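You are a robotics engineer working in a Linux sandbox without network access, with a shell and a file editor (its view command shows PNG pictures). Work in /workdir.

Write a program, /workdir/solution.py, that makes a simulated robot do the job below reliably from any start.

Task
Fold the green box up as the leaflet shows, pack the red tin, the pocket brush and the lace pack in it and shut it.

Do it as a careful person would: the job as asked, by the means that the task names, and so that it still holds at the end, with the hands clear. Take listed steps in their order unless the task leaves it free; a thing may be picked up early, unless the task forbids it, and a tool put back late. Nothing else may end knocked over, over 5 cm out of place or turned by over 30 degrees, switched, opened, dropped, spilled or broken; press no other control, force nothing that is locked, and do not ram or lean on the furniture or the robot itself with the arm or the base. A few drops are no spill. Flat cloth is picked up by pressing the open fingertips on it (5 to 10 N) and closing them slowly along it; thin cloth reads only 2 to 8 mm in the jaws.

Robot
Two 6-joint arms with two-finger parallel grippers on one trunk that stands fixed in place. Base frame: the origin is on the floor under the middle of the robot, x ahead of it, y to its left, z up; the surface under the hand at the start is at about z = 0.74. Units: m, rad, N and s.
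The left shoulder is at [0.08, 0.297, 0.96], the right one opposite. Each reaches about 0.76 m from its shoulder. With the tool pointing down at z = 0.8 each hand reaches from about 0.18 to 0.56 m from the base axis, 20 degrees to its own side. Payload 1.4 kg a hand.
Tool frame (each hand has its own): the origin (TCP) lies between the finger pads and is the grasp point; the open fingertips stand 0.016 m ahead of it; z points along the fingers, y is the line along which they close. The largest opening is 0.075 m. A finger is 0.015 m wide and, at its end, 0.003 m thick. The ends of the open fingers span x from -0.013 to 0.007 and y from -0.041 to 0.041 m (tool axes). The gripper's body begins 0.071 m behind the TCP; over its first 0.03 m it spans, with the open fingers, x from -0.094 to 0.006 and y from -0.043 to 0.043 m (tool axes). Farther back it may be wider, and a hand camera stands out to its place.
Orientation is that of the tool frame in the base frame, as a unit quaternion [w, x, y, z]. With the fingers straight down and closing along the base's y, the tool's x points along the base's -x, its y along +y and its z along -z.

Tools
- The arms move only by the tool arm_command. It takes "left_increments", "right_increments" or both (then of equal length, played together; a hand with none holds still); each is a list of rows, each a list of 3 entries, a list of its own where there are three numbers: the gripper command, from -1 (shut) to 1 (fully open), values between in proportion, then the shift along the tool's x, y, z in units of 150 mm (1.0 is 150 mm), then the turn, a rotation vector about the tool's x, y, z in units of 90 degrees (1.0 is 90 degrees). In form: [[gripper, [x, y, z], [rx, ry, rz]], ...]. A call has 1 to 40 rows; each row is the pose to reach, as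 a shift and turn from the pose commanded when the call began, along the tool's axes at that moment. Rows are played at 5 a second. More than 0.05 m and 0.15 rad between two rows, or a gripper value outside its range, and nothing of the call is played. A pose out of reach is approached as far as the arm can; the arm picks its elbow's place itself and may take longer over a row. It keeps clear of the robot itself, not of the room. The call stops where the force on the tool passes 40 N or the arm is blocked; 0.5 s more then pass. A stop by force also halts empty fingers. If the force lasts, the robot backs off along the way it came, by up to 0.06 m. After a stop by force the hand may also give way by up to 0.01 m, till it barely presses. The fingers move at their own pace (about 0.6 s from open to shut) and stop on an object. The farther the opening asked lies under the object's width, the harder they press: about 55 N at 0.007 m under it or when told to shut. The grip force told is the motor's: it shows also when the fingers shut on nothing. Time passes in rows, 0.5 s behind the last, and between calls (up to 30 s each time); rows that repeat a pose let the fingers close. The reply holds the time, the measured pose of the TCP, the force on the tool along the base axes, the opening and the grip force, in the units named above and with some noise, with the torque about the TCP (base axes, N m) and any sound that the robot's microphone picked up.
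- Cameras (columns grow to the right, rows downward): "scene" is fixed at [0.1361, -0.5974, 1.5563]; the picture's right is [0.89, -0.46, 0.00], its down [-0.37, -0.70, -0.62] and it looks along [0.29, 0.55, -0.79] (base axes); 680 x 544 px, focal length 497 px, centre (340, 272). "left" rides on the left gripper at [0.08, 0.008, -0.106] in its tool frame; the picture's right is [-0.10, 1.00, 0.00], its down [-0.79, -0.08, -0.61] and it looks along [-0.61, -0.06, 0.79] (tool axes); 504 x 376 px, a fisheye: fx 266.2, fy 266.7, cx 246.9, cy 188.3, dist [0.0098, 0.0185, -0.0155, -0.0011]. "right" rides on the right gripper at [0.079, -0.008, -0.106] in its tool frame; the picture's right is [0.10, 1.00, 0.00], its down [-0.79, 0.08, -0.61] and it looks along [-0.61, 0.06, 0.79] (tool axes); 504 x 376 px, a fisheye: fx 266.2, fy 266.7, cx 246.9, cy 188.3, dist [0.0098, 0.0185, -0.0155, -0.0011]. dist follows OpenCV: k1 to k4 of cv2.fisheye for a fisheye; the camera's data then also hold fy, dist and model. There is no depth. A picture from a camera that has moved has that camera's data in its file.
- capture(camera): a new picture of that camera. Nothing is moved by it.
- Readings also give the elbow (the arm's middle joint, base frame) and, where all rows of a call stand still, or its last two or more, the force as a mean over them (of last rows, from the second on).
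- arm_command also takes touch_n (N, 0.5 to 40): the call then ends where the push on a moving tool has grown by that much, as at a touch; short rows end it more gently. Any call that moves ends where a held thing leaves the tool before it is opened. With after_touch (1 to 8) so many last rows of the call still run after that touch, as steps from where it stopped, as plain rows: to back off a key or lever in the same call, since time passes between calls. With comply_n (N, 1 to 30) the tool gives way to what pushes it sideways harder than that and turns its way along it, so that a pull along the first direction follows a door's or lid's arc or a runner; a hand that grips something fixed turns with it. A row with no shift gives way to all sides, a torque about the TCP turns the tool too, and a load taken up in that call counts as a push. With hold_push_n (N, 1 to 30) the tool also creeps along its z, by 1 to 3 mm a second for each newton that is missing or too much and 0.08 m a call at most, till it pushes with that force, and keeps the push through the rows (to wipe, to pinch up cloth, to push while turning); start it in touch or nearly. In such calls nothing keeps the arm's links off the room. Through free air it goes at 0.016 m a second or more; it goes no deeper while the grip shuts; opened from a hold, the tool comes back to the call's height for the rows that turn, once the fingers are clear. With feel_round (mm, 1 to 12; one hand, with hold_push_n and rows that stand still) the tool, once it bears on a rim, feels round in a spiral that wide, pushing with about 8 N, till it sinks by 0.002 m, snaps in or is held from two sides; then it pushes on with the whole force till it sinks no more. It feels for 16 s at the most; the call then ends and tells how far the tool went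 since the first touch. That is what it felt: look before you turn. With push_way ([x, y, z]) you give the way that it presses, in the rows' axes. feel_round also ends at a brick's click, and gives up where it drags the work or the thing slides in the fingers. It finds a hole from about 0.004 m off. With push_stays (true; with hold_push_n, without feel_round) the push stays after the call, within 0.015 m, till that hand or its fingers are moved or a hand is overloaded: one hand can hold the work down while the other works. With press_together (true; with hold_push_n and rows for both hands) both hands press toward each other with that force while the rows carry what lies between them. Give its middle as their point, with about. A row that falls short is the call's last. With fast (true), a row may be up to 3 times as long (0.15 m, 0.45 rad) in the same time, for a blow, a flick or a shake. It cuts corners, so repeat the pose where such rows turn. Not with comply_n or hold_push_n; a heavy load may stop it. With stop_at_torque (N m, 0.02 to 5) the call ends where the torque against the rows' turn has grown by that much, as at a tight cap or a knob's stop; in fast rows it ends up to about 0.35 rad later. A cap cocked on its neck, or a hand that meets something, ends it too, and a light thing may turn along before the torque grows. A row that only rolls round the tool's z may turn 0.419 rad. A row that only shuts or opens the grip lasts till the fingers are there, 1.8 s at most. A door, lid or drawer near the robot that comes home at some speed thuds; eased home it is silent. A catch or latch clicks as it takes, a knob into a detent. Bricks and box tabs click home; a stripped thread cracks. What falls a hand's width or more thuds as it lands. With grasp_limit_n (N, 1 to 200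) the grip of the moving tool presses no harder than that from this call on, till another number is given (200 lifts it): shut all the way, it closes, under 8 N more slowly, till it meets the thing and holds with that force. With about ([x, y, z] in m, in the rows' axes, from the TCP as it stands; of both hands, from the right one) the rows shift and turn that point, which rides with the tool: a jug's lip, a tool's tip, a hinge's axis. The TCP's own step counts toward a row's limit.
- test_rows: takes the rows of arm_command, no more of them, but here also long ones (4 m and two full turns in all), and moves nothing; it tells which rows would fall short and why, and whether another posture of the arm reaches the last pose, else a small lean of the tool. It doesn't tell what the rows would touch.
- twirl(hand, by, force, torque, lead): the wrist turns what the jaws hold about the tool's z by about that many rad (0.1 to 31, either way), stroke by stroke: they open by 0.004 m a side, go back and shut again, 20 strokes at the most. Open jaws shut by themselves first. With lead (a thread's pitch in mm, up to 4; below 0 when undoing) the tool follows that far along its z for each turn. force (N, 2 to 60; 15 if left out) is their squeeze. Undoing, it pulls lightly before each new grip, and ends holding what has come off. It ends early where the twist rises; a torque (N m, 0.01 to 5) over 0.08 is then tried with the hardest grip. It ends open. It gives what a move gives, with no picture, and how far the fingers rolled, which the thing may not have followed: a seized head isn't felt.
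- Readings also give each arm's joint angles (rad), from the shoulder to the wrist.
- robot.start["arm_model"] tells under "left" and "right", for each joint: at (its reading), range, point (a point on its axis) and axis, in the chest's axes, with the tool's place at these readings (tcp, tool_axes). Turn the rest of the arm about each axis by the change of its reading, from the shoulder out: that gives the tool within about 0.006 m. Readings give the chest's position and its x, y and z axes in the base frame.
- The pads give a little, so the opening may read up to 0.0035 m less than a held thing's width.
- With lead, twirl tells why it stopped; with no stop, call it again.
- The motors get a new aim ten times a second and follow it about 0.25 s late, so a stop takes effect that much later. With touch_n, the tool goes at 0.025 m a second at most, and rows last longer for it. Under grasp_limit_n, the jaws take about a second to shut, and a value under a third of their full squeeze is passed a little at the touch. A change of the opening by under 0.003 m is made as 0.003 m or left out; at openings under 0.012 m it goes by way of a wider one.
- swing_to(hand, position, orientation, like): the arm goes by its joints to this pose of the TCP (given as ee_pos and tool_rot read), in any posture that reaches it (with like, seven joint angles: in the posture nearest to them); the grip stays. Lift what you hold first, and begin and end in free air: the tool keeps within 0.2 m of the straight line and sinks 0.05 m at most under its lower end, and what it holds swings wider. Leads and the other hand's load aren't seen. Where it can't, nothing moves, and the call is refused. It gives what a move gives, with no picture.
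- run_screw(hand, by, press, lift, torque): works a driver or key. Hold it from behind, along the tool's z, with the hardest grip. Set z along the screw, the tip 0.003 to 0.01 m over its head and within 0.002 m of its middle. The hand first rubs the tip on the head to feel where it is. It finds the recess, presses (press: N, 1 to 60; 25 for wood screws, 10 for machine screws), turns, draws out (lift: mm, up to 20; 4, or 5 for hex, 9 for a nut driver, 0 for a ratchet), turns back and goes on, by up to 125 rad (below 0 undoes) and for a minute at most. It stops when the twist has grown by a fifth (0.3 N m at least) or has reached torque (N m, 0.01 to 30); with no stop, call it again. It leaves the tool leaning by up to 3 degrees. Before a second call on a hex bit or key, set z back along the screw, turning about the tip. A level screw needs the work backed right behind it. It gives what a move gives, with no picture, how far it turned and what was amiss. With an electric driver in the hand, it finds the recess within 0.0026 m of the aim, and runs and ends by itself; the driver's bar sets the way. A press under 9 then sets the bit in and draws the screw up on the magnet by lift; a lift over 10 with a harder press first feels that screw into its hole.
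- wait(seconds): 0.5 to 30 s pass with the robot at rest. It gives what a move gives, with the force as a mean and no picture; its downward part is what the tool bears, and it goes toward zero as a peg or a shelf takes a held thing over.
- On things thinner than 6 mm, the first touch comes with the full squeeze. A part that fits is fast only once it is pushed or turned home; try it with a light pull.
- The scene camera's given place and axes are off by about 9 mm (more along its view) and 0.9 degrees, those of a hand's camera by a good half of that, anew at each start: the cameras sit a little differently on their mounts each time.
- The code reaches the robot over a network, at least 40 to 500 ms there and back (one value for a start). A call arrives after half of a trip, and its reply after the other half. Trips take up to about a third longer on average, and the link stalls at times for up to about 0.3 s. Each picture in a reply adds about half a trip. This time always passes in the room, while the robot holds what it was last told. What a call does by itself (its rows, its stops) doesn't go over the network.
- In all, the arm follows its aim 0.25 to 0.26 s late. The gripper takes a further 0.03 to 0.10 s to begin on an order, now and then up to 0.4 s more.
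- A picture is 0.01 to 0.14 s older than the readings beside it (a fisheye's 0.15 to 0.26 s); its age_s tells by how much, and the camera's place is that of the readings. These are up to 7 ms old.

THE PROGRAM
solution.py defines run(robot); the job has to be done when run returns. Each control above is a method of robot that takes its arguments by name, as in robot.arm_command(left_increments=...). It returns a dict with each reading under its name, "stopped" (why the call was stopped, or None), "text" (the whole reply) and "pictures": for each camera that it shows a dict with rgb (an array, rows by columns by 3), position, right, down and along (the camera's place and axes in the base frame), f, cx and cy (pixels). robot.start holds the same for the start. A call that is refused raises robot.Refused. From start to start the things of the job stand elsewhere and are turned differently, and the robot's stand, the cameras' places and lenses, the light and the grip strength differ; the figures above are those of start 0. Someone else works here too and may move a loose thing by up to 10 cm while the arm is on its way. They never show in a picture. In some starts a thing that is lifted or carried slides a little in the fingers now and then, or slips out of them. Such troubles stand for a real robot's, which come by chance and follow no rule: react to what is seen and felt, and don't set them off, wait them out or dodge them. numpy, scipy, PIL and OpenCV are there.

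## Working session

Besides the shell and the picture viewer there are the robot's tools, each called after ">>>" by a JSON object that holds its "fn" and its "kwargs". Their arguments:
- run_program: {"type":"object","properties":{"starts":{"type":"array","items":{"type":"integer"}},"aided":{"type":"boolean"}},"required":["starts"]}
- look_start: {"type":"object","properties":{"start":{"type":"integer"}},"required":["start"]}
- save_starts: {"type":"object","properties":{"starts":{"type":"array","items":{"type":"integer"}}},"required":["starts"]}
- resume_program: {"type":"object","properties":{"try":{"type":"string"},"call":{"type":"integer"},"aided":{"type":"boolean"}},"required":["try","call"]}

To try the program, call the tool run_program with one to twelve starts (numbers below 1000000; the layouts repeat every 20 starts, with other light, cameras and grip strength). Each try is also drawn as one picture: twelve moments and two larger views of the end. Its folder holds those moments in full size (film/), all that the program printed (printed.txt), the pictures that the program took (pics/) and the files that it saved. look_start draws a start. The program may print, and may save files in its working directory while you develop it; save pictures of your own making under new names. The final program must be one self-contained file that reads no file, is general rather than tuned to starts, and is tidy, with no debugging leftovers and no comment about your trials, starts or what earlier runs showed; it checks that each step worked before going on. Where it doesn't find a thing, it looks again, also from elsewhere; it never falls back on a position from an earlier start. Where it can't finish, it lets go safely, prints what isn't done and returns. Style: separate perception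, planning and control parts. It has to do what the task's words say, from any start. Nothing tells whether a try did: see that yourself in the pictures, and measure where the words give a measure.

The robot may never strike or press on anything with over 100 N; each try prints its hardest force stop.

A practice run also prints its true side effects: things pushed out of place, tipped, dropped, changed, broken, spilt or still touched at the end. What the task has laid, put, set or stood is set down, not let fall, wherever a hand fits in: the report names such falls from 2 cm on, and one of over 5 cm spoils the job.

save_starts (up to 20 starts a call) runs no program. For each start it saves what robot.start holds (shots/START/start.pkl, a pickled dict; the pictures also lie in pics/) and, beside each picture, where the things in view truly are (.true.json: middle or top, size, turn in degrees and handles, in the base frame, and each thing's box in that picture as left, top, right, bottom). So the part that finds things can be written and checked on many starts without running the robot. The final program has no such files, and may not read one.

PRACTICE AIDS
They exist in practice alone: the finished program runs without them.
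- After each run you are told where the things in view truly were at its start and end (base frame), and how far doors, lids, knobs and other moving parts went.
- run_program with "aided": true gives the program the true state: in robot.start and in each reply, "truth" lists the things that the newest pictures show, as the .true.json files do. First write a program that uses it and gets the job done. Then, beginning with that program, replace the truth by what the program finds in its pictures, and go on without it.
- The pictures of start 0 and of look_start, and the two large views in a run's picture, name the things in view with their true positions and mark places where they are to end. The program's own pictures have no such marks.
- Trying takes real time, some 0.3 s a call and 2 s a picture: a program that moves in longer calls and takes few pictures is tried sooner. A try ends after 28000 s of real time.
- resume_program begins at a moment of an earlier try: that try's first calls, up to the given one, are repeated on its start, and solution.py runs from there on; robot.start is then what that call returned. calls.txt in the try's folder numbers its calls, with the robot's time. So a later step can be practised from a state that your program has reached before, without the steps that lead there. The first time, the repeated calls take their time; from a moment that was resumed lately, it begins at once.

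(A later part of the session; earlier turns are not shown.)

>>> {"fn": "run_program", "kwargs": {"starts": [281,284,285,288,291,292,295,298,294,299,282,283]}}

```text
start 281: the program ran to its end; ended at 1859 s after 880 calls; force stops 0; side effects: none; picture: runs/122_start281/film.png
truly, at the start (base frame, m): green box middle [0.428, -0.223, 0.741], turned 145.0 degrees; red tin middle [0.513, 0.211, 0.757], turned -119.0 degrees; green box inside top [0.427, -0.224, 0.743], turned 145.0 degrees; pocket brush middle [0.588, 0.17, 0.758], turned -119.0 degrees; lace pack middle [0.658, 0.132, 0.756], turned -119.0 degrees; green box right side middle [0.329, -0.154, 0.741], turned to 0.0 degrees (shut 90.0, open 0.0); green box right back ear middle [0.268, -0.242, 0.741], turned to 0.0 degrees (shut 90.0, open 0.0); green box back wall middle [0.364, -0.314, 0.741], turned to -0.0 degrees (shut 90.0, open 0.0); green box right front ear middle [0.391, -0.066, 0.741], turned to -0.0 degrees (shut 90.0, open 0.0); green box front wall middle [0.492, -0.132, 0.741], turned to -0.0 degrees (shut 90.0, open 0.0); green box right lid wing middle [0.212, -0.34, 0.741], turned to 0.0 degrees (shut 90.0, open 0.0); green box lid middle [0.304, -0.4, 0.741], turned to -0.0 degrees (shut 90.0, open 0.0); green box wall top middle [0.51, -0.106, 0.741], turned to -0.0 degrees (shut 90.0, open 0.0); green box left side middle [0.527, -0.292, 0.741], turned to -0.0 degrees (shut 90.0, open 0.0); green box left back ear middle [0.465, -0.38, 0.741], turned to 0.0 degrees (shut 90.0, open 0.0); green box inner wall middle [0.529, -0.08, 0.741], turned to -0.0 degrees (shut 90.0, open 0.0)
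truly, at the end (base frame, m): green box middle [0.379, -0.107, 0.741], turned -173.0 degrees; green box inside top [0.379, -0.109, 0.743], turned -173.0 degrees; green box right back ear middle [0.327, -0.193, 0.771], turned to 89.5 degrees (shut 90.0, open 0.0)
truly, parts that move: green box right side turns from 90 (shut) to 0 (open) degrees: 0 at the start, 0 to 154.8 on the way, 89.8 at the end; green box right back ear turns from 90 (shut) to 0 (open) degrees: 0 at the start, -52.7 to 151.1 on the way, 89.5 at the end; green box back wall turns from 90 (shut) to 0 (open) degrees: -0 at the start, -0.5 to 90.4 on the way, 87.8 at the end; green box right front ear turns from 90 (shut) to 0 (open) degrees: -0 at the start, -52.4 to 151.2 on the way, 89.6 at the end; green box front wall turns from 90 (shut) to 0 (open) degrees: -0 at the start, -1.7 to 90.5 on the way, 89.5 at the end; green box right lid wing turns from 90 (shut) to 0 (open) degrees: 0 at the start, 0 to 156 on the way, 92.6 at the end; green box lid turns from 90 (shut) to 0 (open) degrees: -0 at the start, -0.6 to 91.5 on the way, 91.5 at the end; green box wall top turns from 90 (shut) to 0 (open) degrees: -0 at the start, -4.1 to 98 on the way, 93.9 at the end

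start 284: the program ran to its end; ended at 1848 s after 853 calls; force stops 0; side effects: none; picture: runs/122_start284/film.png
truly, at the start (base frame, m): green box middle [0.463, -0.084, 0.741], turned 152.0 degrees; red tin middle [0.405, 0.172, 0.757], turned -69.0 degrees; green box inside top [0.462, -0.086, 0.743], turned 152.0 degrees; pocket brush middle [0.484, 0.203, 0.758], turned -69.0 degrees; lace pack middle [0.559, 0.232, 0.756], turned -69.0 degrees; green box right back ear middle [0.306, -0.122, 0.741], turned to 0.0 degrees (shut 90.0, open 0.0); green box right side middle [0.357, -0.027, 0.741], turned to -0.0 degrees (shut 90.0, open 0.0); goods board middle [0.475, 0.2, 0.744], turned -69.0 degrees; green box right front ear middle [0.408, 0.067, 0.741], turned to -0.0 degrees (shut 90.0, open 0.0); green box right lid wing middle [0.263, -0.226, 0.741], turned to 0.0 degrees (shut 90.0, open 0.0); green box back wall middle [0.411, -0.182, 0.741], turned to -0.0 degrees (shut 90.0, open 0.0); green box lid middle [0.361, -0.275, 0.741], turned to 0.0 degrees (shut 90.0, open 0.0); green box front wall middle [0.516, 0.013, 0.741], turned to -0.0 degrees (shut 90.0, open 0.0); green box inner wall middle [0.546, 0.07, 0.741], turned to 0.0 degrees (shut 90.0, open 0.0); green box wall top middle [0.531, 0.042, 0.741], turned to -0.0 degrees (shut 90.0, open 0.0); green box left back ear middle [0.518, -0.236, 0.741], turned to 0.0 degrees (shut 90.0, open 0.0)
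truly, at the end (base frame, m): green box middle [0.377, -0.125, 0.741], turned -175.0 degrees; goods board middle [0.473, 0.203, 0.744], turned -69.0 degrees
truly, parts that move: green box right back ear turns from 90 (shut) to 0 (open) degrees: 0 at the start, -68.4 to 149.1 on the way, 89.5 at the end; green box right side turns from 90 (shut) to 0 (open) degrees: -0 at the start, -0 to 159.5 on the way, 90 at the end; green box right front ear turns from 90 (shut) to 0 (open) degrees: -0 at the start, -68.1 to 151 on the way, 89.6 at the end; green box right lid wing turns from 90 (shut) to 0 (open) degrees: 0 at the start, 0 to 159.3 on the way, 94.4 at the end; green box back wall turns from 90 (shut) to 0 (open) degrees: -0 at the start, -0.4 to 90.4 on the way, 87.8 at the end; green box lid turns from 90 (shut) to 0 (open) degrees: 0 at the start, -0.5 to 91.8 on the way, 91.8 at the end; green box front wall turns from 90 (shut) to 0 (open) degrees: -0 at the start, -0.4 to 90.5 on the way, 89.5 at the end; green box inner wall turns from 90 (shut) to 0 (open) degrees: 0 at the start, 0 to 110.2 on the way, 85.9 at the end

start 285: the program ran to its end; ended at 2189 s after 928 calls; force stops 0; side effects: none; picture: runs/122_start285/film.png
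truly, at the start (base frame, m): green box middle [0.453, -0.288, 0.741], turned -167.0 degrees; red tin middle [0.592, 0.113, 0.757], turned 38.0 degrees; green box inside top [0.454, -0.29, 0.743], turned -167.0 degrees; pocket brush middle [0.54, 0.18, 0.758], turned 38.0 degrees; lace pack middle [0.49, 0.243, 0.756], turned 38.0 degrees; green box right front ear middle [0.312, -0.21, 0.741], turned to -0.0 degrees (shut 90.0, open 0.0); green box right side middle [0.336, -0.315, 0.741], turned to -0.0 degrees (shut 90.0, open 0.0); green box front wall middle [0.429, -0.18, 0.741], turned to -0.0 degrees (shut 90.0, open 0.0); green box wall top middle [0.422, -0.149, 0.741], turned to -0.0 degrees (shut 90.0, open 0.0); green box inner wall middle [0.415, -0.118, 0.741], turned to 0.0 degrees (shut 90.0, open 0.0); green box right back ear middle [0.36, -0.42, 0.741], turned to 0.0 degrees (shut 90.0, open 0.0); green box back wall middle [0.478, -0.396, 0.741], turned to -0.0 degrees (shut 90.0, open 0.0); green box left front ear middle [0.547, -0.157, 0.741], turned to -0.0 degrees (shut 90.0, open 0.0); green box left side middle [0.571, -0.262, 0.741], turned to -0.0 degrees (shut 90.0, open 0.0); green box left back ear middle [0.595, -0.367, 0.741], turned to 0.0 degrees (shut 90.0, open 0.0); green box right lid wing middle [0.395, -0.527, 0.741], turned to 0.0 degrees (shut 90.0, open 0.0)
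truly, at the end (base frame, m): green box middle [0.399, -0.109, 0.741], turned -174.0 degrees
truly, parts that move: green box right front ear turns from 90 (shut) to 0 (open) degrees: -0 at the start, -56.6 to 150.4 on the way, 89.6 at the end; green box right side turns from 90 (shut) to 0 (open) degrees: -0 at the start, -0 to 156 on the way, 90.5 at the end; green box front wall turns from 90 (shut) to 0 (open) degrees: -0 at the start, -1.6 to 90.5 on the way, 89.5 at the end; green box wall top turns from 90 (shut) to 0 (open) degrees: -0 at the start, -3.9 to 97.1 on the way, 93.8 at the end; green box inner wall turns from 90 (shut) to 0 (open) degrees: 0 at the start, 0 to 110.3 on the way, 85.5 at the end; green box right back ear turns from 90 (shut) to 0 (open) degrees: 0 at the start, -56.8 to 150.7 on the way, 89.5 at the end; green box back wall turns from 90 (shut) to 0 (open) degrees: -0 at the start, -0.9 to 90.4 on the way, 87.8 at the end; green box left front ear turns from 90 (shut) to 0 (open) degrees: -0 at the start, -29.9 to 151.4 on the way, 89.6 at the end

start 288: the program ran to its end; ended at 2294 s after 921 calls; force stops 0; side effects: none; picture: runs/122_start288/film.png
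truly, at the start (base frame, m): green box middle [0.483, -0.057, 0.741], turned -165.0 degrees; red tin middle [0.542, 0.251, 0.757], turned -106.0 degrees; green box inside top [0.483, -0.058, 0.743], turned -165.0 degrees; pocket brush middle [0.624, 0.228, 0.758], turned -106.0 degrees; lace pack middle [0.701, 0.205, 0.756], turned -106.0 degrees; green box right side middle [0.367, -0.089, 0.741], turned to -0.0 degrees (shut 90.0, open 0.0); green box right front ear middle [0.338, 0.015, 0.741], turned to -0.0 degrees (shut 90.0, open 0.0); green box right back ear middle [0.395, -0.192, 0.741], turned to 0.0 degrees (shut 90.0, open 0.0); green box inner wall middle [0.436, 0.112, 0.741], turned to -0.0 degrees (shut 90.0, open 0.0); green box front wall middle [0.453, 0.05, 0.741], turned to -0.0 degrees (shut 90.0, open 0.0); green box back wall middle [0.512, -0.163, 0.741], turned to -0.0 degrees (shut 90.0, open 0.0); green box wall top middle [0.445, 0.081, 0.741], turned to -0.0 degrees (shut 90.0, open 0.0); green box right lid wing middle [0.436, -0.298, 0.741], turned to 0.0 degrees (shut 90.0, open 0.0); green box lid middle [0.54, -0.265, 0.741], turned to 0.0 degrees (shut 90.0, open 0.0); green box left side middle [0.599, -0.025, 0.741], turned to 0.0 degrees (shut 90.0, open 0.0); green box left front ear middle [0.57, 0.079, 0.741], turned to -0.0 degrees (shut 90.0, open 0.0)
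truly, at the end (base frame, m): green box middle [0.4, -0.074, 0.741], turned -168.0 degrees
truly, parts that move: green box right side turns from 90 (shut) to 0 (open) degrees: -0 at the start, -0 to 157 on the way, 89.9 at the end; green box right front ear turns from 90 (shut) to 0 (open) degrees: -0 at the start, -59.9 to 150.8 on the way, 89.6 at the end; green box right back ear turns from 90 (shut) to 0 (open) degrees: 0 at the start, -60.2 to 150.5 on the way, 89.5 at the end; green box inner wall turns from 90 (shut) to 0 (open) degrees: -0 at the start, -0 to 110.1 on the way, 85 at the end; green box front wall turns from 90 (shut) to 0 (open) degrees: -0 at the start, -2.1 to 90.5 on the way, 89.5 at the end; green box back wall turns from 90 (shut) to 0 (open) degrees: -0 at the start, -0.2 to 90.4 on the way, 87.8 at the end; green box wall top turns from 90 (shut) to 0 (open) degrees: -0 at the start, -4.5 to 96.7 on the way, 94.3 at the end; green box right lid wing turns from 90 (shut) to 0 (open) degrees: 0 at the start, 0 to 155.4 on the way, 91.5 at the end

start 291: the program ran to its end; ended at 2430 s after 1017 calls; force stops 0; side effects: none; picture: runs/122_start291/film.png
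truly, at the start (base frame, m): green box middle [0.441, -0.197, 0.741], turned -179.0 degrees; red tin middle [0.593, 0.067, 0.757], turned 79.0 degrees; green box inside top [0.441, -0.199, 0.743], turned -179.0 degrees; pocket brush middle [0.51, 0.084, 0.758], turned 79.0 degrees; lace pack middle [0.432, 0.1, 0.756], turned 79.0 degrees; green box right side middle [0.32, -0.2, 0.741], turned to -0.0 degrees (shut 90.0, open 0.0); green box right back ear middle [0.322, -0.307, 0.741], turned to 0.0 degrees (shut 90.0, open 0.0); green box back wall middle [0.443, -0.308, 0.741], turned to -0.0 degrees (shut 90.0, open 0.0); green box right front ear middle [0.318, -0.092, 0.741], turned to -0.0 degrees (shut 90.0, open 0.0); green box front wall middle [0.439, -0.086, 0.741], turned to -0.0 degrees (shut 90.0, open 0.0); green box right lid wing middle [0.336, -0.419, 0.741], turned to 0.0 degrees (shut 90.0, open 0.0); green box wall top middle [0.438, -0.054, 0.741], turned to -0.0 degrees (shut 90.0, open 0.0); green box lid middle [0.445, -0.413, 0.741], turned to 0.0 degrees (shut 90.0, open 0.0); green box left side middle [0.561, -0.195, 0.741], turned to -0.0 degrees (shut 90.0, open 0.0); green box inner wall middle [0.437, -0.022, 0.741], turned to 0.0 degrees (shut 90.0, open 0.0); green box left back ear middle [0.563, -0.302, 0.741], turned to 0.0 degrees (shut 90.0, open 0.0)
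truly, at the end (base frame, m): green box middle [0.367, -0.122, 0.741], turned -170.0 degrees
truly, parts that move: green box right side turns from 90 (shut) to 0 (open) degrees: -0 at the start, -0 to 160 on the way, 89.8 at the end; green box right back ear turns from 90 (shut) to 0 (open) degrees: 0 at the start, -70.5 to 149.2 on the way, 89.5 at the end; green box back wall turns from 90 (shut) to 0 (open) degrees: -0 at the start, -0.8 to 90.4 on the way, 87.9 at the end; green box right front ear turns from 90 (shut) to 0 (open) degrees: -0 at the start, -70.2 to 151.3 on the way, 89.6 at the end; green box front wall turns from 90 (shut) to 0 (open) degrees: -0 at the start, -2.3 to 90.7 on the way, 89.5 at the end; green box right lid wing turns from 90 (shut) to 0 (open) degrees: 0 at the start, 0 to 159.8 on the way, 94.4 at the end; green box wall top turns from 90 (shut) to 0 (open) degrees: -0 at the start, -4.8 to 97.5 on the way, 94 at the end; green box lid turns from 90 (shut) to 0 (open) degrees: 0 at the start, -0.5 to 93.8 on the way, 93.8 at the end

start 292: the program ran to its end; ended at 2077 s after 950 calls; force stops 0; side effects: none; picture: runs/122_start292/film.png
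truly, at the start (base frame, m): green box middle [0.47, -0.167, 0.741], turned 164.0 degrees; red tin middle [0.423, 0.208, 0.757], turned -118.0 degrees; green box inside top [0.469, -0.169, 0.743], turned 164.0 degrees; pocket brush middle [0.497, 0.167, 0.758], turned -118.0 degrees; lace pack middle [0.568, 0.129, 0.756], turned -118.0 degrees; goods board middle [0.489, 0.172, 0.744], turned -118.0 degrees; green box right front ear middle [0.383, -0.031, 0.741], turned to -0.0 degrees (shut 90.0, open 0.0); green box right side middle [0.354, -0.134, 0.741], turned to -0.0 degrees (shut 90.0, open 0.0); green box inner wall middle [0.517, 0.001, 0.741], turned to -0.0 degrees (shut 90.0, open 0.0); green box right back ear middle [0.324, -0.238, 0.741], turned to 0.0 degrees (shut 90.0, open 0.0); green box wall top middle [0.509, -0.029, 0.741], turned to -0.0 degrees (shut 90.0, open 0.0); green box front wall middle [0.5, -0.06, 0.741], turned to -0.0 degrees (shut 90.0, open 0.0); green box right lid wing middle [0.304, -0.348, 0.741], turned to 0.0 degrees (shut 90.0, open 0.0); green box back wall middle [0.439, -0.274, 0.741], turned to -0.0 degrees (shut 90.0, open 0.0); green box lid middle [0.411, -0.375, 0.741], turned to 0.0 degrees (shut 90.0, open 0.0); green box left front ear middle [0.615, -0.096, 0.741], turned to -0.0 degrees (shut 90.0, open 0.0)
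truly, at the end (base frame, m): green box middle [0.386, -0.105, 0.741], turned -175.0 degrees
truly, parts that move: green box right front ear turns from 90 (shut) to 0 (open) degrees: -0 at the start, -68.7 to 150.9 on the way, 89.6 at the end; green box right side turns from 90 (shut) to 0 (open) degrees: -0 at the start, -0 to 159.6 on the way, 90 at the end; green box inner wall turns from 90 (shut) to 0 (open) degrees: -0 at the start, -0 to 109.8 on the way, 84.9 at the end; green box right back ear turns from 90 (shut) to 0 (open) degrees: 0 at the start, -68.9 to 149.7 on the way, 89.5 at the end; green box wall top turns from 90 (shut) to 0 (open) degrees: -0 at the start, -4.2 to 98.3 on the way, 94.3 at the end; green box front wall turns from 90 (shut) to 0 (open) degrees: -0 at the start, -1.8 to 90.5 on the way, 89.5 at the end; green box right lid wing turns from 90 (shut) to 0 (open) degrees: 0 at the start, 0 to 159.2 on the way, 93.9 at the end; green box back wall turns from 90 (shut) to 0 (open) degrees: -0 at the start, -1 to 90.4 on the way, 87.8 at the end

start 295: the program ran to its end; ended at 2057 s after 877 calls; force stops 0; side effects: none; picture: runs/122_start295/film.png
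truly, at the start (base frame, m): green box middle [0.421, -0.168, 0.741], turned 149.0 degrees; red tin middle [0.497, 0.258, 0.757], turned 106.0 degrees; green box inside top [0.42, -0.17, 0.743], turned 149.0 degrees; pocket brush middle [0.415, 0.235, 0.758], turned 106.0 degrees; lace pack middle [0.338, 0.213, 0.756], turned 106.0 degrees; green box right side middle [0.318, -0.105, 0.741], turned to -0.0 degrees (shut 90.0, open 0.0); green box right front ear middle [0.374, -0.014, 0.741], turned to -0.0 degrees (shut 90.0, open 0.0); goods board middle [0.425, 0.237, 0.744], turned 106.0 degrees; green box right back ear middle [0.262, -0.197, 0.741], turned to 0.0 degrees (shut 90.0, open 0.0); green box front wall middle [0.479, -0.074, 0.741], turned to -0.0 degrees (shut 90.0, open 0.0); green box wall top middle [0.496, -0.046, 0.741], turned to -0.0 degrees (shut 90.0, open 0.0); green box back wall middle [0.364, -0.263, 0.741], turned to -0.0 degrees (shut 90.0, open 0.0); green box inner wall middle [0.512, -0.019, 0.741], turned to 0.0 degrees (shut 90.0, open 0.0); green box right lid wing middle [0.213, -0.299, 0.741], turned to 0.0 degrees (shut 90.0, open 0.0); green box left side middle [0.524, -0.231, 0.741], turned to -0.0 degrees (shut 90.0, open 0.0); green box left front ear middle [0.58, -0.139, 0.741], turned to -0.0 degrees (shut 90.0, open 0.0)
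truly, at the end (base frame, m): green box middle [0.403, -0.094, 0.741], turned -177.0 degrees; goods board middle [0.425, 0.237, 0.744], turned 106.0 degrees
truly, parts that move: green box right side turns from 90 (shut) to 0 (open) degrees: -0 at the start, -0 to 154.1 on the way, 89.9 at the end; green box right front ear turns from 90 (shut) to 0 (open) degrees: -0 at the start, -49.8 to 151.7 on the way, 89.6 at the end; green box right back ear turns from 90 (shut) to 0 (open) degrees: 0 at the start, -50.1 to 151.5 on the way, 89.5 at the end; green box front wall turns from 90 (shut) to 0 (open) degrees: -0 at the start, -1.7 to 90.7 on the way, 89.5 at the end; green box wall top turns from 90 (shut) to 0 (open) degrees: -0 at the start, -4.1 to 97.4 on the way, 91.9 at the end; green box back wall turns from 90 (shut) to 0 (open) degrees: -0 at the start, -1.7 to 90.4 on the way, 88 at the end; green box inner wall turns from 90 (shut) to 0 (open) degrees: 0 at the start, 0 to 110.2 on the way, 87.4 at the end; green box right lid wing turns from 90 (shut) to 0 (open) degrees: 0 at the start, 0 to 159.3 on the way, 94.4 at the end

start 298: the program ran to its end; ended at 2297 s after 1031 calls; force stops 0; side effects: none; picture: runs/122_start298/film.png
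truly, at the start (base frame, m): green box middle [0.302, -0.256, 0.741], turned 143.0 degrees; red tin middle [0.457, 0.129, 0.757], turned 98.0 degrees; green box inside top [0.301, -0.257, 0.743], turned 143.0 degrees; pocket brush middle [0.372, 0.117, 0.758], turned 98.0 degrees; lace pack middle [0.293, 0.106, 0.756], turned 98.0 degrees; goods board middle [0.382, 0.119, 0.744], turned 98.0 degrees; green box right front ear middle [0.272, -0.097, 0.741], turned to -0.0 degrees (shut 90.0, open 0.0); green box front wall middle [0.369, -0.168, 0.741], turned to -0.0 degrees (shut 90.0, open 0.0); green box wall top middle [0.389, -0.142, 0.741], turned to -0.0 degrees (shut 90.0, open 0.0); green box right side middle [0.206, -0.183, 0.741], turned to 0.0 degrees (shut 90.0, open 0.0); green box inner wall middle [0.408, -0.117, 0.741], turned to -0.0 degrees (shut 90.0, open 0.0); green box left front ear middle [0.463, -0.244, 0.741], turned to -0.0 degrees (shut 90.0, open 0.0); green box right back ear middle [0.141, -0.268, 0.741], turned to 0.0 degrees (shut 90.0, open 0.0); green box left side middle [0.398, -0.329, 0.741], turned to -0.0 degrees (shut 90.0, open 0.0); green box back wall middle [0.235, -0.344, 0.741], turned to -0.0 degrees (shut 90.0, open 0.0); green box left back ear middle [0.332, -0.415, 0.741], turned to 0.0 degrees (shut 90.0, open 0.0)
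truly, at the end (base frame, m): goods board middle [0.382, 0.119, 0.744], turned 98.0 degrees
truly, parts that move: green box right front ear turns from 90 (shut) to 0 (open) degrees: -0 at the start, -58.7 to 150.6 on the way, 89.6 at the end; green box front wall turns from 90 (shut) to 0 (open) degrees: -0 at the start, -2.9 to 90.5 on the way, 89.5 at the end; green box wall top turns from 90 (shut) to 0 (open) degrees: -0 at the start, -5.4 to 90.5 on the way, 89.9 at the end; green box right side turns from 90 (shut) to 0 (open) degrees: 0 at the start, 0 to 156.8 on the way, 90.4 at the end; green box inner wall turns from 90 (shut) to 0 (open) degrees: -0 at the start, -0 to 111 on the way, 89.4 at the end; green box left front ear turns from 90 (shut) to 0 (open) degrees: -0 at the start, -62.4 to 151.2 on the way, 89.6 at the end; green box right back ear turns from 90 (shut) to 0 (open) degrees: 0 at the start, -59 to 151.1 on the way, 89.5 at the end; green box left side turns from 90 (shut) to 0 (open) degrees: -0 at the start, -0 to 158.1 on the way, 90.1 at the end

start 294: the program ran to its end; ended at 2070 s after 918 calls; force stops 1, the hardest at 40 N; side effects: none; picture: runs/122_start294/film.png
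truly, at the start (base frame, m): green box middle [0.362, -0.159, 0.741], turned 175.0 degrees; red tin middle [0.261, 0.217, 0.757], turned -117.0 degrees; green box inside top [0.362, -0.161, 0.743], turned 175.0 degrees; pocket brush middle [0.337, 0.178, 0.758], turned -117.0 degrees; lace pack middle [0.408, 0.142, 0.756], turned -117.0 degrees; green box back wall middle [0.352, -0.269, 0.741], turned to -0.0 degrees (shut 90.0, open 0.0); green box right side middle [0.242, -0.148, 0.741], turned to -0.0 degrees (shut 90.0, open 0.0); green box front wall middle [0.373, -0.049, 0.741], turned to -0.0 degrees (shut 90.0, open 0.0); green box left side middle [0.482, -0.171, 0.741], turned to 0.0 degrees (shut 90.0, open 0.0); goods board middle [0.328, 0.183, 0.744], turned -117.0 degrees; green box right back ear middle [0.232, -0.255, 0.741], turned to 0.0 degrees (shut 90.0, open 0.0); green box left back ear middle [0.472, -0.278, 0.741], turned to 0.0 degrees (shut 90.0, open 0.0); green box wall top middle [0.376, -0.017, 0.741], turned to -0.0 degrees (shut 90.0, open 0.0); green box right front ear middle [0.252, -0.041, 0.741], turned to -0.0 degrees (shut 90.0, open 0.0); green box left front ear middle [0.492, -0.063, 0.741], turned to -0.0 degrees (shut 90.0, open 0.0); green box inner wall middle [0.379, 0.015, 0.741], turned to -0.0 degrees (shut 90.0, open 0.0)
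truly, at the end (base frame, m): green box middle [0.385, -0.097, 0.741], turned -169.0 degrees; green box right back ear middle [0.339, -0.186, 0.771], turned to 89.5 degrees (shut 90.0, open 0.0)
truly, parts that move: green box back wall turns from 90 (shut) to 0 (open) degrees: -0 at the start, -0.7 to 90.4 on the way, 87.9 at the end; green box right side turns from 90 (shut) to 0 (open) degrees: -0 at the start, -0 to 155.8 on the way, 89.6 at the end; green box front wall turns from 90 (shut) to 0 (open) degrees: -0 at the start, -1.8 to 90.5 on the way, 89.5 at the end; green box left side turns from 90 (shut) to 0 (open) degrees: 0 at the start, 0 to 148.2 on the way, 89.7 at the end; green box right back ear turns from 90 (shut) to 0 (open) degrees: 0 at the start, -56 to 151.5 on the way, 89.5 at the end; green box left back ear turns from 90 (shut) to 0 (open) degrees: 0 at the start, -27.8 to 151.5 on the way, 89.5 at the end; green box wall top turns from 90 (shut) to 0 (open) degrees: -0 at the start, -4.3 to 98 on the way, 92.8 at the end; green box right front ear turns from 90 (shut) to 0 (open) degrees: -0 at the start, -55.7 to 151.4 on the way, 89.6 at the end

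start 299: the program ran to its end; ended at 2278 s after 952 calls; force stops 0; side effects: none; picture: runs/122_start299/film.png
truly, at the start (base frame, m): green box middle [0.313, -0.161, 0.741], turned -167.0 degrees; red tin middle [0.386, 0.136, 0.757], turned 92.0 degrees; green box inside top [0.314, -0.163, 0.743], turned -167.0 degrees; pocket brush middle [0.301, 0.133, 0.758], turned 92.0 degrees; lace pack middle [0.221, 0.131, 0.756], turned 92.0 degrees; goods board middle [0.311, 0.134, 0.744], turned 92.0 degrees; green box inner wall middle [0.275, 0.01, 0.741], turned to -0.0 degrees (shut 90.0, open 0.0); green box wall top middle [0.282, -0.021, 0.741], turned to -0.0 degrees (shut 90.0, open 0.0); green box front wall middle [0.289, -0.053, 0.741], turned to -0.0 degrees (shut 90.0, open 0.0); green box left front ear middle [0.407, -0.03, 0.741], turned to -0.0 degrees (shut 90.0, open 0.0); green box right side middle [0.195, -0.187, 0.741], turned to -0.0 degrees (shut 90.0, open 0.0); green box back wall middle [0.337, -0.269, 0.741], turned to -0.0 degrees (shut 90.0, open 0.0); green box left side middle [0.431, -0.135, 0.741], turned to 0.0 degrees (shut 90.0, open 0.0); green box right front ear middle [0.172, -0.082, 0.741], turned to -0.0 degrees (shut 90.0, open 0.0); green box right back ear middle [0.219, -0.292, 0.741], turned to 0.0 degrees (shut 90.0, open 0.0); green box left back ear middle [0.454, -0.24, 0.741], turned to 0.0 degrees (shut 90.0, open 0.0)
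truly, at the end (base frame, m): green box middle [0.386, -0.114, 0.741], turned -177.0 degrees; goods board middle [0.311, 0.134, 0.744], turned 92.0 degrees
truly, parts that move: green box inner wall turns from 90 (shut) to 0 (open) degrees: -0 at the start, -0 to 109.3 on the way, 84.7 at the end; green box wall top turns from 90 (shut) to 0 (open) degrees: -0 at the start, -0.4 to 97.9 on the way, 94.5 at the end; green box front wall turns from 90 (shut) to 0 (open) degrees: -0 at the start, -0.3 to 90.5 on the way, 89.5 at the end; green box left front ear turns from 90 (shut) to 0 (open) degrees: -0 at the start, -68.9 to 151.3 on the way, 89.6 at the end; green box right side turns from 90 (shut) to 0 (open) degrees: -0 at the start, -0 to 159.7 on the way, 90 at the end; green box back wall turns from 90 (shut) to 0 (open) degrees: -0 at the start, -1.2 to 90.4 on the way, 87.8 at the end; green box left side turns from 90 (shut) to 0 (open) degrees: 0 at the start, 0 to 159.8 on the way, 90.6 at the end; green box right front ear turns from 90 (shut) to 0 (open) degrees: -0 at the start, -68.7 to 145.8 on the way, 89.6 at the end

start 282: the program ran to its end; ended at 2022 s after 869 calls; force stops 0; side effects: none; picture: runs/122_start282/film.png
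truly, at the start (base frame, m): green box middle [0.414, -0.163, 0.741], turned 143.0 degrees; red tin middle [0.558, 0.245, 0.757], turned 114.0 degrees; green box inside top [0.413, -0.164, 0.743], turned 143.0 degrees; pocket brush middle [0.48, 0.21, 0.758], turned 114.0 degrees; lace pack middle [0.407, 0.178, 0.756], turned 114.0 degrees; green box right side middle [0.318, -0.09, 0.741], turned to -0.0 degrees (shut 90.0, open 0.0); green box right back ear middle [0.253, -0.175, 0.741], turned to 0.0 degrees (shut 90.0, open 0.0); green box right front ear middle [0.384, -0.004, 0.741], turned to -0.0 degrees (shut 90.0, open 0.0); green box back wall middle [0.347, -0.251, 0.741], turned to -0.0 degrees (shut 90.0, open 0.0); green box front wall middle [0.481, -0.075, 0.741], turned to -0.0 degrees (shut 90.0, open 0.0); green box right lid wing middle [0.193, -0.271, 0.741], turned to 0.0 degrees (shut 90.0, open 0.0); green box wall top middle [0.501, -0.049, 0.741], turned to -0.0 degrees (shut 90.0, open 0.0); green box inner wall middle [0.52, -0.024, 0.741], turned to -0.0 degrees (shut 90.0, open 0.0); green box lid middle [0.282, -0.335, 0.741], turned to 0.0 degrees (shut 90.0, open 0.0); green box left side middle [0.51, -0.236, 0.741], turned to 0.0 degrees (shut 90.0, open 0.0); green box left back ear middle [0.444, -0.322, 0.741], turned to 0.0 degrees (shut 90.0, open 0.0)
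truly, at the end (base frame, m): green box middle [0.399, -0.114, 0.741], turned -174.0 degrees; goods board middle [0.489, 0.214, 0.744], turned 114.0 degrees
truly, parts that move: green box right side turns from 90 (shut) to 0 (open) degrees: -0 at the start, -0 to 153.3 on the way, 90.6 at the end; green box right back ear turns from 90 (shut) to 0 (open) degrees: 0 at the start, -47.3 to 151.3 on the way, 89.5 at the end; green box right front ear turns from 90 (shut) to 0 (open) degrees: -0 at the start, -47 to 151 on the way, 89.6 at the end; green box back wall turns from 90 (shut) to 0 (open) degrees: -0 at the start, -1.1 to 90.4 on the way, 87.9 at the end; green box front wall turns from 90 (shut) to 0 (open) degrees: -0 at the start, -1.6 to 90.5 on the way, 89.5 at the end; green box right lid wing turns from 90 (shut) to 0 (open) degrees: 0 at the start, 0 to 158 on the way, 94 at the end; green box wall top turns from 90 (shut) to 0 (open) degrees: -0 at the start, -4 to 97.7 on the way, 94 at the end; green box inner wall turns from 90 (shut) to 0 (open) degrees: -0 at the start, -0 to 110.1 on the way, 85.3 at the end

start 283: the program ran to its end; ended at 2074 s after 834 calls; force stops 0; side effects: none; picture: runs/122_start283/film.png
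truly, at the start (base frame, m): green box middle [0.519, -0.04, 0.741], turned 143.0 degrees; red tin middle [0.589, 0.328, 0.757], turned 96.0 degrees; green box inside top [0.518, -0.042, 0.743], turned 143.0 degrees; pocket brush middle [0.504, 0.319, 0.758], turned 96.0 degrees; lace pack middle [0.424, 0.311, 0.756], turned 96.0 degrees; green box right back ear middle [0.358, -0.054, 0.741], turned to 0.0 degrees (shut 90.0, open 0.0); green box right lid wing middle [0.3, -0.151, 0.741], turned to 0.0 degrees (shut 90.0, open 0.0); green box right side middle [0.423, 0.032, 0.741], turned to -0.0 degrees (shut 90.0, open 0.0); green box back wall middle [0.453, -0.129, 0.741], turned to -0.0 degrees (shut 90.0, open 0.0); green box lid middle [0.39, -0.213, 0.741], turned to 0.0 degrees (shut 90.0, open 0.0); green box right front ear middle [0.488, 0.118, 0.741], turned to -0.0 degrees (shut 90.0, open 0.0); green box lid flap middle [0.329, -0.294, 0.741], turned to 0.0 degrees (shut 90.0, open 0.0); green box front wall middle [0.586, 0.048, 0.741], turned to -0.0 degrees (shut 90.0, open 0.0); green box left back ear middle [0.551, -0.199, 0.741], turned to 0.0 degrees (shut 90.0, open 0.0); green box left lid wing middle [0.475, -0.282, 0.741], turned to 0.0 degrees (shut 90.0, open 0.0); green box wall top middle [0.605, 0.074, 0.741], turned to -0.0 degrees (shut 90.0, open 0.0)
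truly, at the end (base frame, m): green box middle [0.381, -0.044, 0.741], turned -162.0 degrees; goods board middle [0.514, 0.32, 0.744], turned 96.0 degrees
truly, parts that move: green box right back ear turns from 90 (shut) to 0 (open) degrees: 0 at the start, -66.4 to 149.2 on the way, 89.5 at the end; green box right lid wing turns from 90 (shut) to 0 (open) degrees: 0 at the start, 0 to 160.9 on the way, 93.3 at the end; green box right side turns from 90 (shut) to 0 (open) degrees: -0 at the start, -0 to 158.8 on the way, 90.3 at the end; green box back wall turns from 90 (shut) to 0 (open) degrees: -0 at the start, -0.4 to 90.4 on the way, 87.8 at the end; green box lid turns from 90 (shut) to 0 (open) degrees: 0 at the start, -0.4 to 91.9 on the way, 91.9 at the end; green box right front ear turns from 90 (shut) to 0 (open) degrees: -0 at the start, -66.1 to 150.7 on the way, 89.6 at the end; green box lid flap turns from 90 (shut) to 0 (open) degrees: 0 at the start, 0 to 124.8 on the way, 87.8 at the end; green box front wall turns from 90 (shut) to 0 (open) degrees: -0 at the start, -1.5 to 90.5 on the way, 89.5 at the end
```

```bash
cd /workdir; for d in runs/122_*; do echo "$d: $(cat $d/printed.txt | tr '\n' '|' | cut -c1-300)"; done; cat dev/end.py; python3 dev/end.py runs/122_start28[1-5] runs/122_start288 && cp /tmp/m.png /tmp/m1.png; python3 dev/end.py runs/122_start29* && cp /tmp/m.png /tmp/m2.png; grep -il -E "thud|slip|left the|dropped" runs/122_*/calls.txt; grep -i -E "thud|slip|left the|dropped|force" runs/122_*/calls.txt | cut -c1-260 | head -20
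```

```text
runs/122_start281: 
runs/122_start282: 
runs/122_start283: 
runs/122_start284: 
runs/122_start285: 
runs/122_start288: 
runs/122_start291: 
runs/122_start292: 
runs/122_start294: 
runs/122_start295: 
runs/122_start298: 
runs/122_start299: 
"""for each run: the last picture with all goods in the open box, and the last two hand pictures"""
import sys,glob,cv2,os,numpy as np
rows=[]
for r in sys.argv[1:]:
    fs=sorted([f for f in glob.glob(r+'/pics/*.png') if 'scene' not in f],key=lambda f:int(os.path.basename(f).split('_')[0]))
    def goods(f):
        b,g,rr=cv2.imread(f)[:230,110:400].astype(float).transpose(2,0,1)
        return min(((rr>1.8*g)&(rr>50)).sum(),((b>1.5*rr)&(b>1.25*g)&(b>35)).sum())
    best=[f for f in fs[-16:] if goods(f)>250] or fs[-6:-5]
    ims=[cv2.resize(cv2.imread(f)[:300,32:472],(330,225),interpolation=cv2.INTER_AREA) for f in (max(best[-3:],key=goods),fs[-2],fs[-1])]
    cv2.putText(ims[0],r.split('start')[1],(4,24),0,.8,(0,255,255),2); rows.append(np.hstack(ims))
if len(rows)%2: rows.append(rows[0]*0)
cv2.imwrite('/tmp/m.png',np.vstack([np.hstack(rows[i:i+2]) for i in range(0,len(rows),2)]))
```

View /tmp/m1.png

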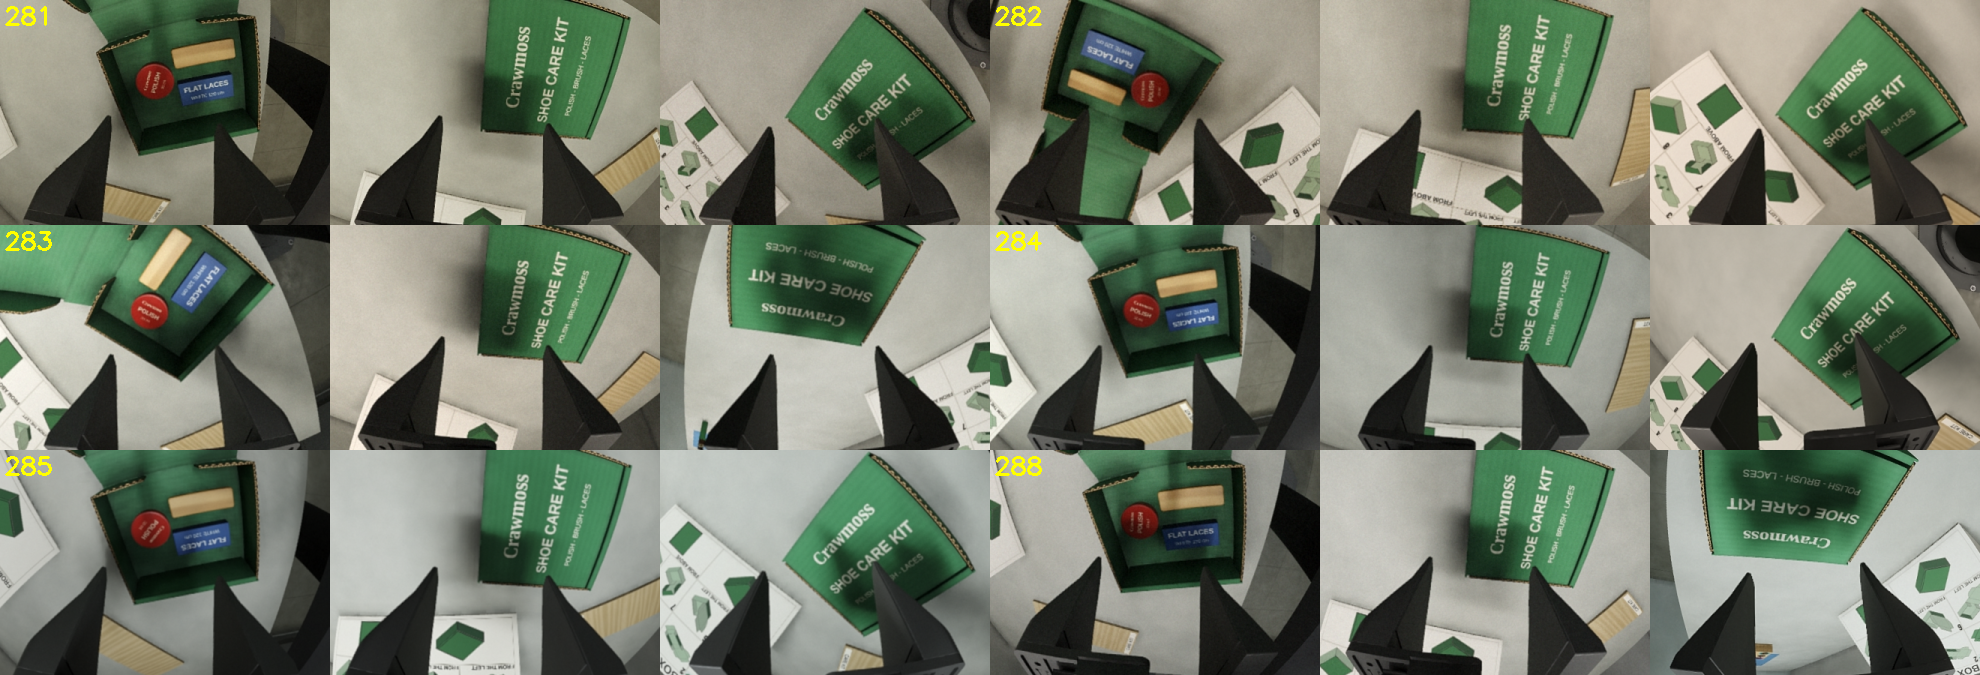

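View /tmp/m2.png

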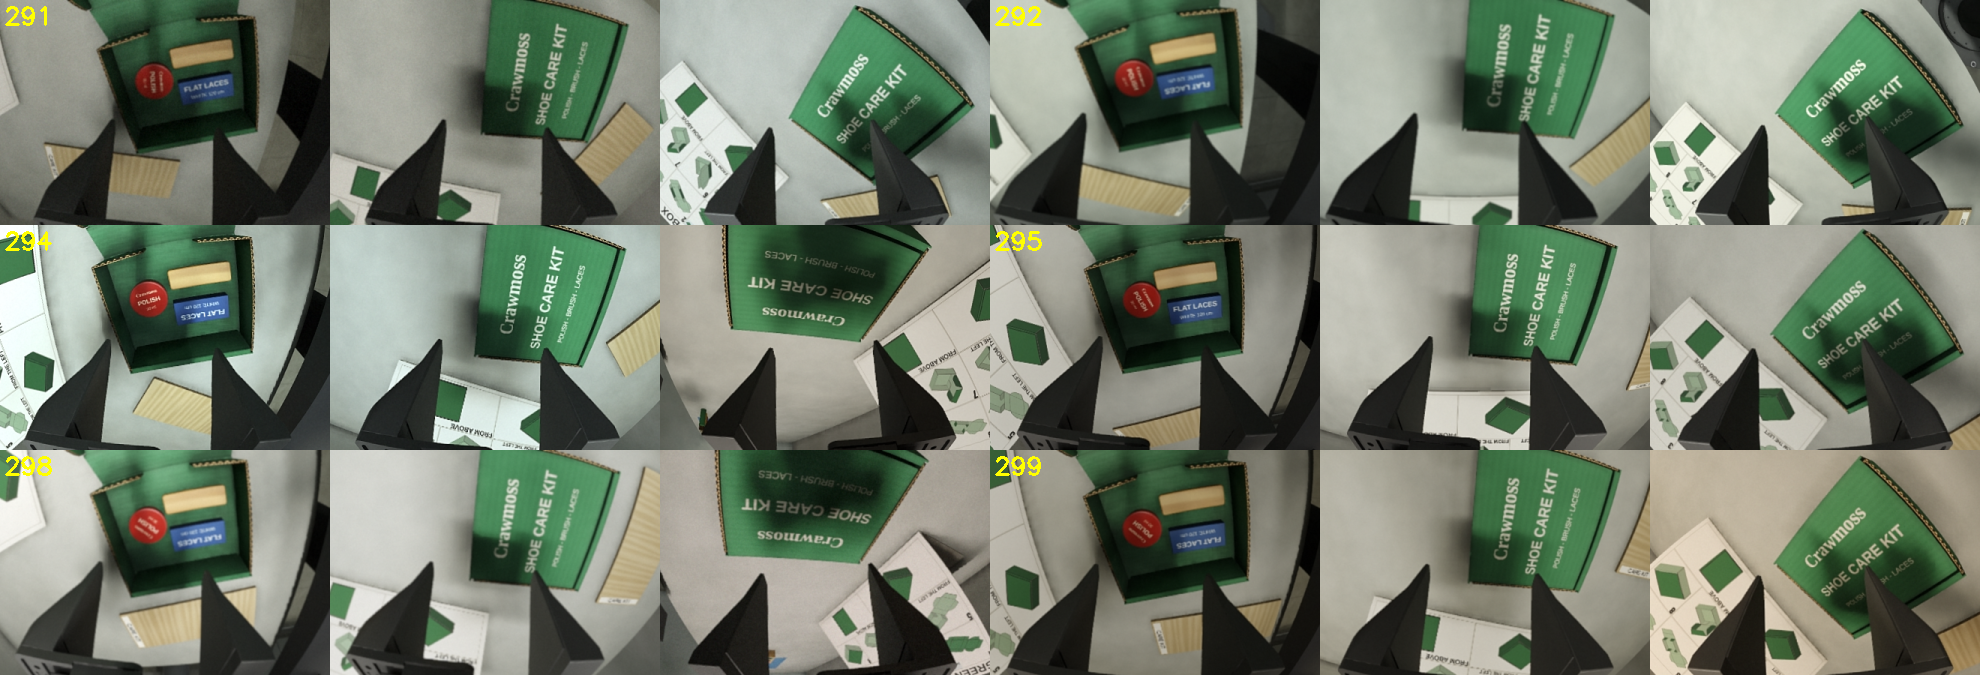

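```bash
cd /workdir && ls runs/122_start294; head -5 runs/122_start294/calls.txt | cut -c1-200; cat runs/122_*/calls.txt | sed -E 's/[0-9.]+/N/g' | sort | uniq -c | sort -rn | head -20; grep -nE "#" solution.py | head -60
```

```text
calls.txt
film
film.png
pics
printed.txt
solution.py
1 7.1 s arm_command
2 12.0 s arm_command
3 12.1 s capture
4 20.5 s arm_command
5 21.6 s wait
   6260 N N s arm_command
   2329 N N s capture
   2319 N N s wait
    121 N N s swing_to
27:# =============================================================================
28:# Geometry
29:# =============================================================================
132:# =============================================================================
133:# Arm model
134:# =============================================================================
208:# Balls (x, y, z, radius in mm, tool frame) that cover one finger, from its pad outward, and the rest of the hand.
261:# =============================================================================
262:# Box model: panels on hinges, in mm on the flat blank. The roll-over front wall
263:# lies towards -y, the lid towards +y; side +1 is at +x and side -1 at -x.
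264:# =============================================================================
405:# =============================================================================
406:# Perception
407:# =============================================================================
899:# =============================================================================
900:# Planning: waypoints, free space and ways through it
901:# =============================================================================
1216:# =============================================================================
1217:# Planning: the strokes that fold a crease
1218:# =============================================================================
1220:KEEP = 0.57  # the share of a held fold that the card keeps
1221:HOOKED = 82  # the front wall stands this steeply only while the inner wall hooks over the ears
1222:CURLED = 70  # the rim and the inner wall together keep this much of a fold only once the rim's crease has given
1224:PALM = (-90, 0, -71)  # the edge of the gripper's body, in mm in the tool's frame
1587:# =============================================================================
1588:# Planning: the options for each step
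1589:# =============================================================================
1831:# =============================================================================
1832:# Control
1833:# =============================================================================
2028:# =============================================================================
2029:# The job
2030:# =============================================================================
2032:# Where the box is best worked on (x, y, yaw) with its lid to the right; turned or mirrored if the lid lies to the left.
2037:# What a lid that was nearly shut and a front wall that was nearly rolled spring back to.
2040:COMFORT = 0.5  # a plan worth less than this is a reason to slide the box to a better place
2041:SLANT_SHORTFALL = 8 * MM  # a slanted hand comes down short of an item by this times the sine of its slant
2055:    # ----- moving about
2079:    # ----- finding things
2223:    # ----- doing one step
2326:    # ----- the steps
```

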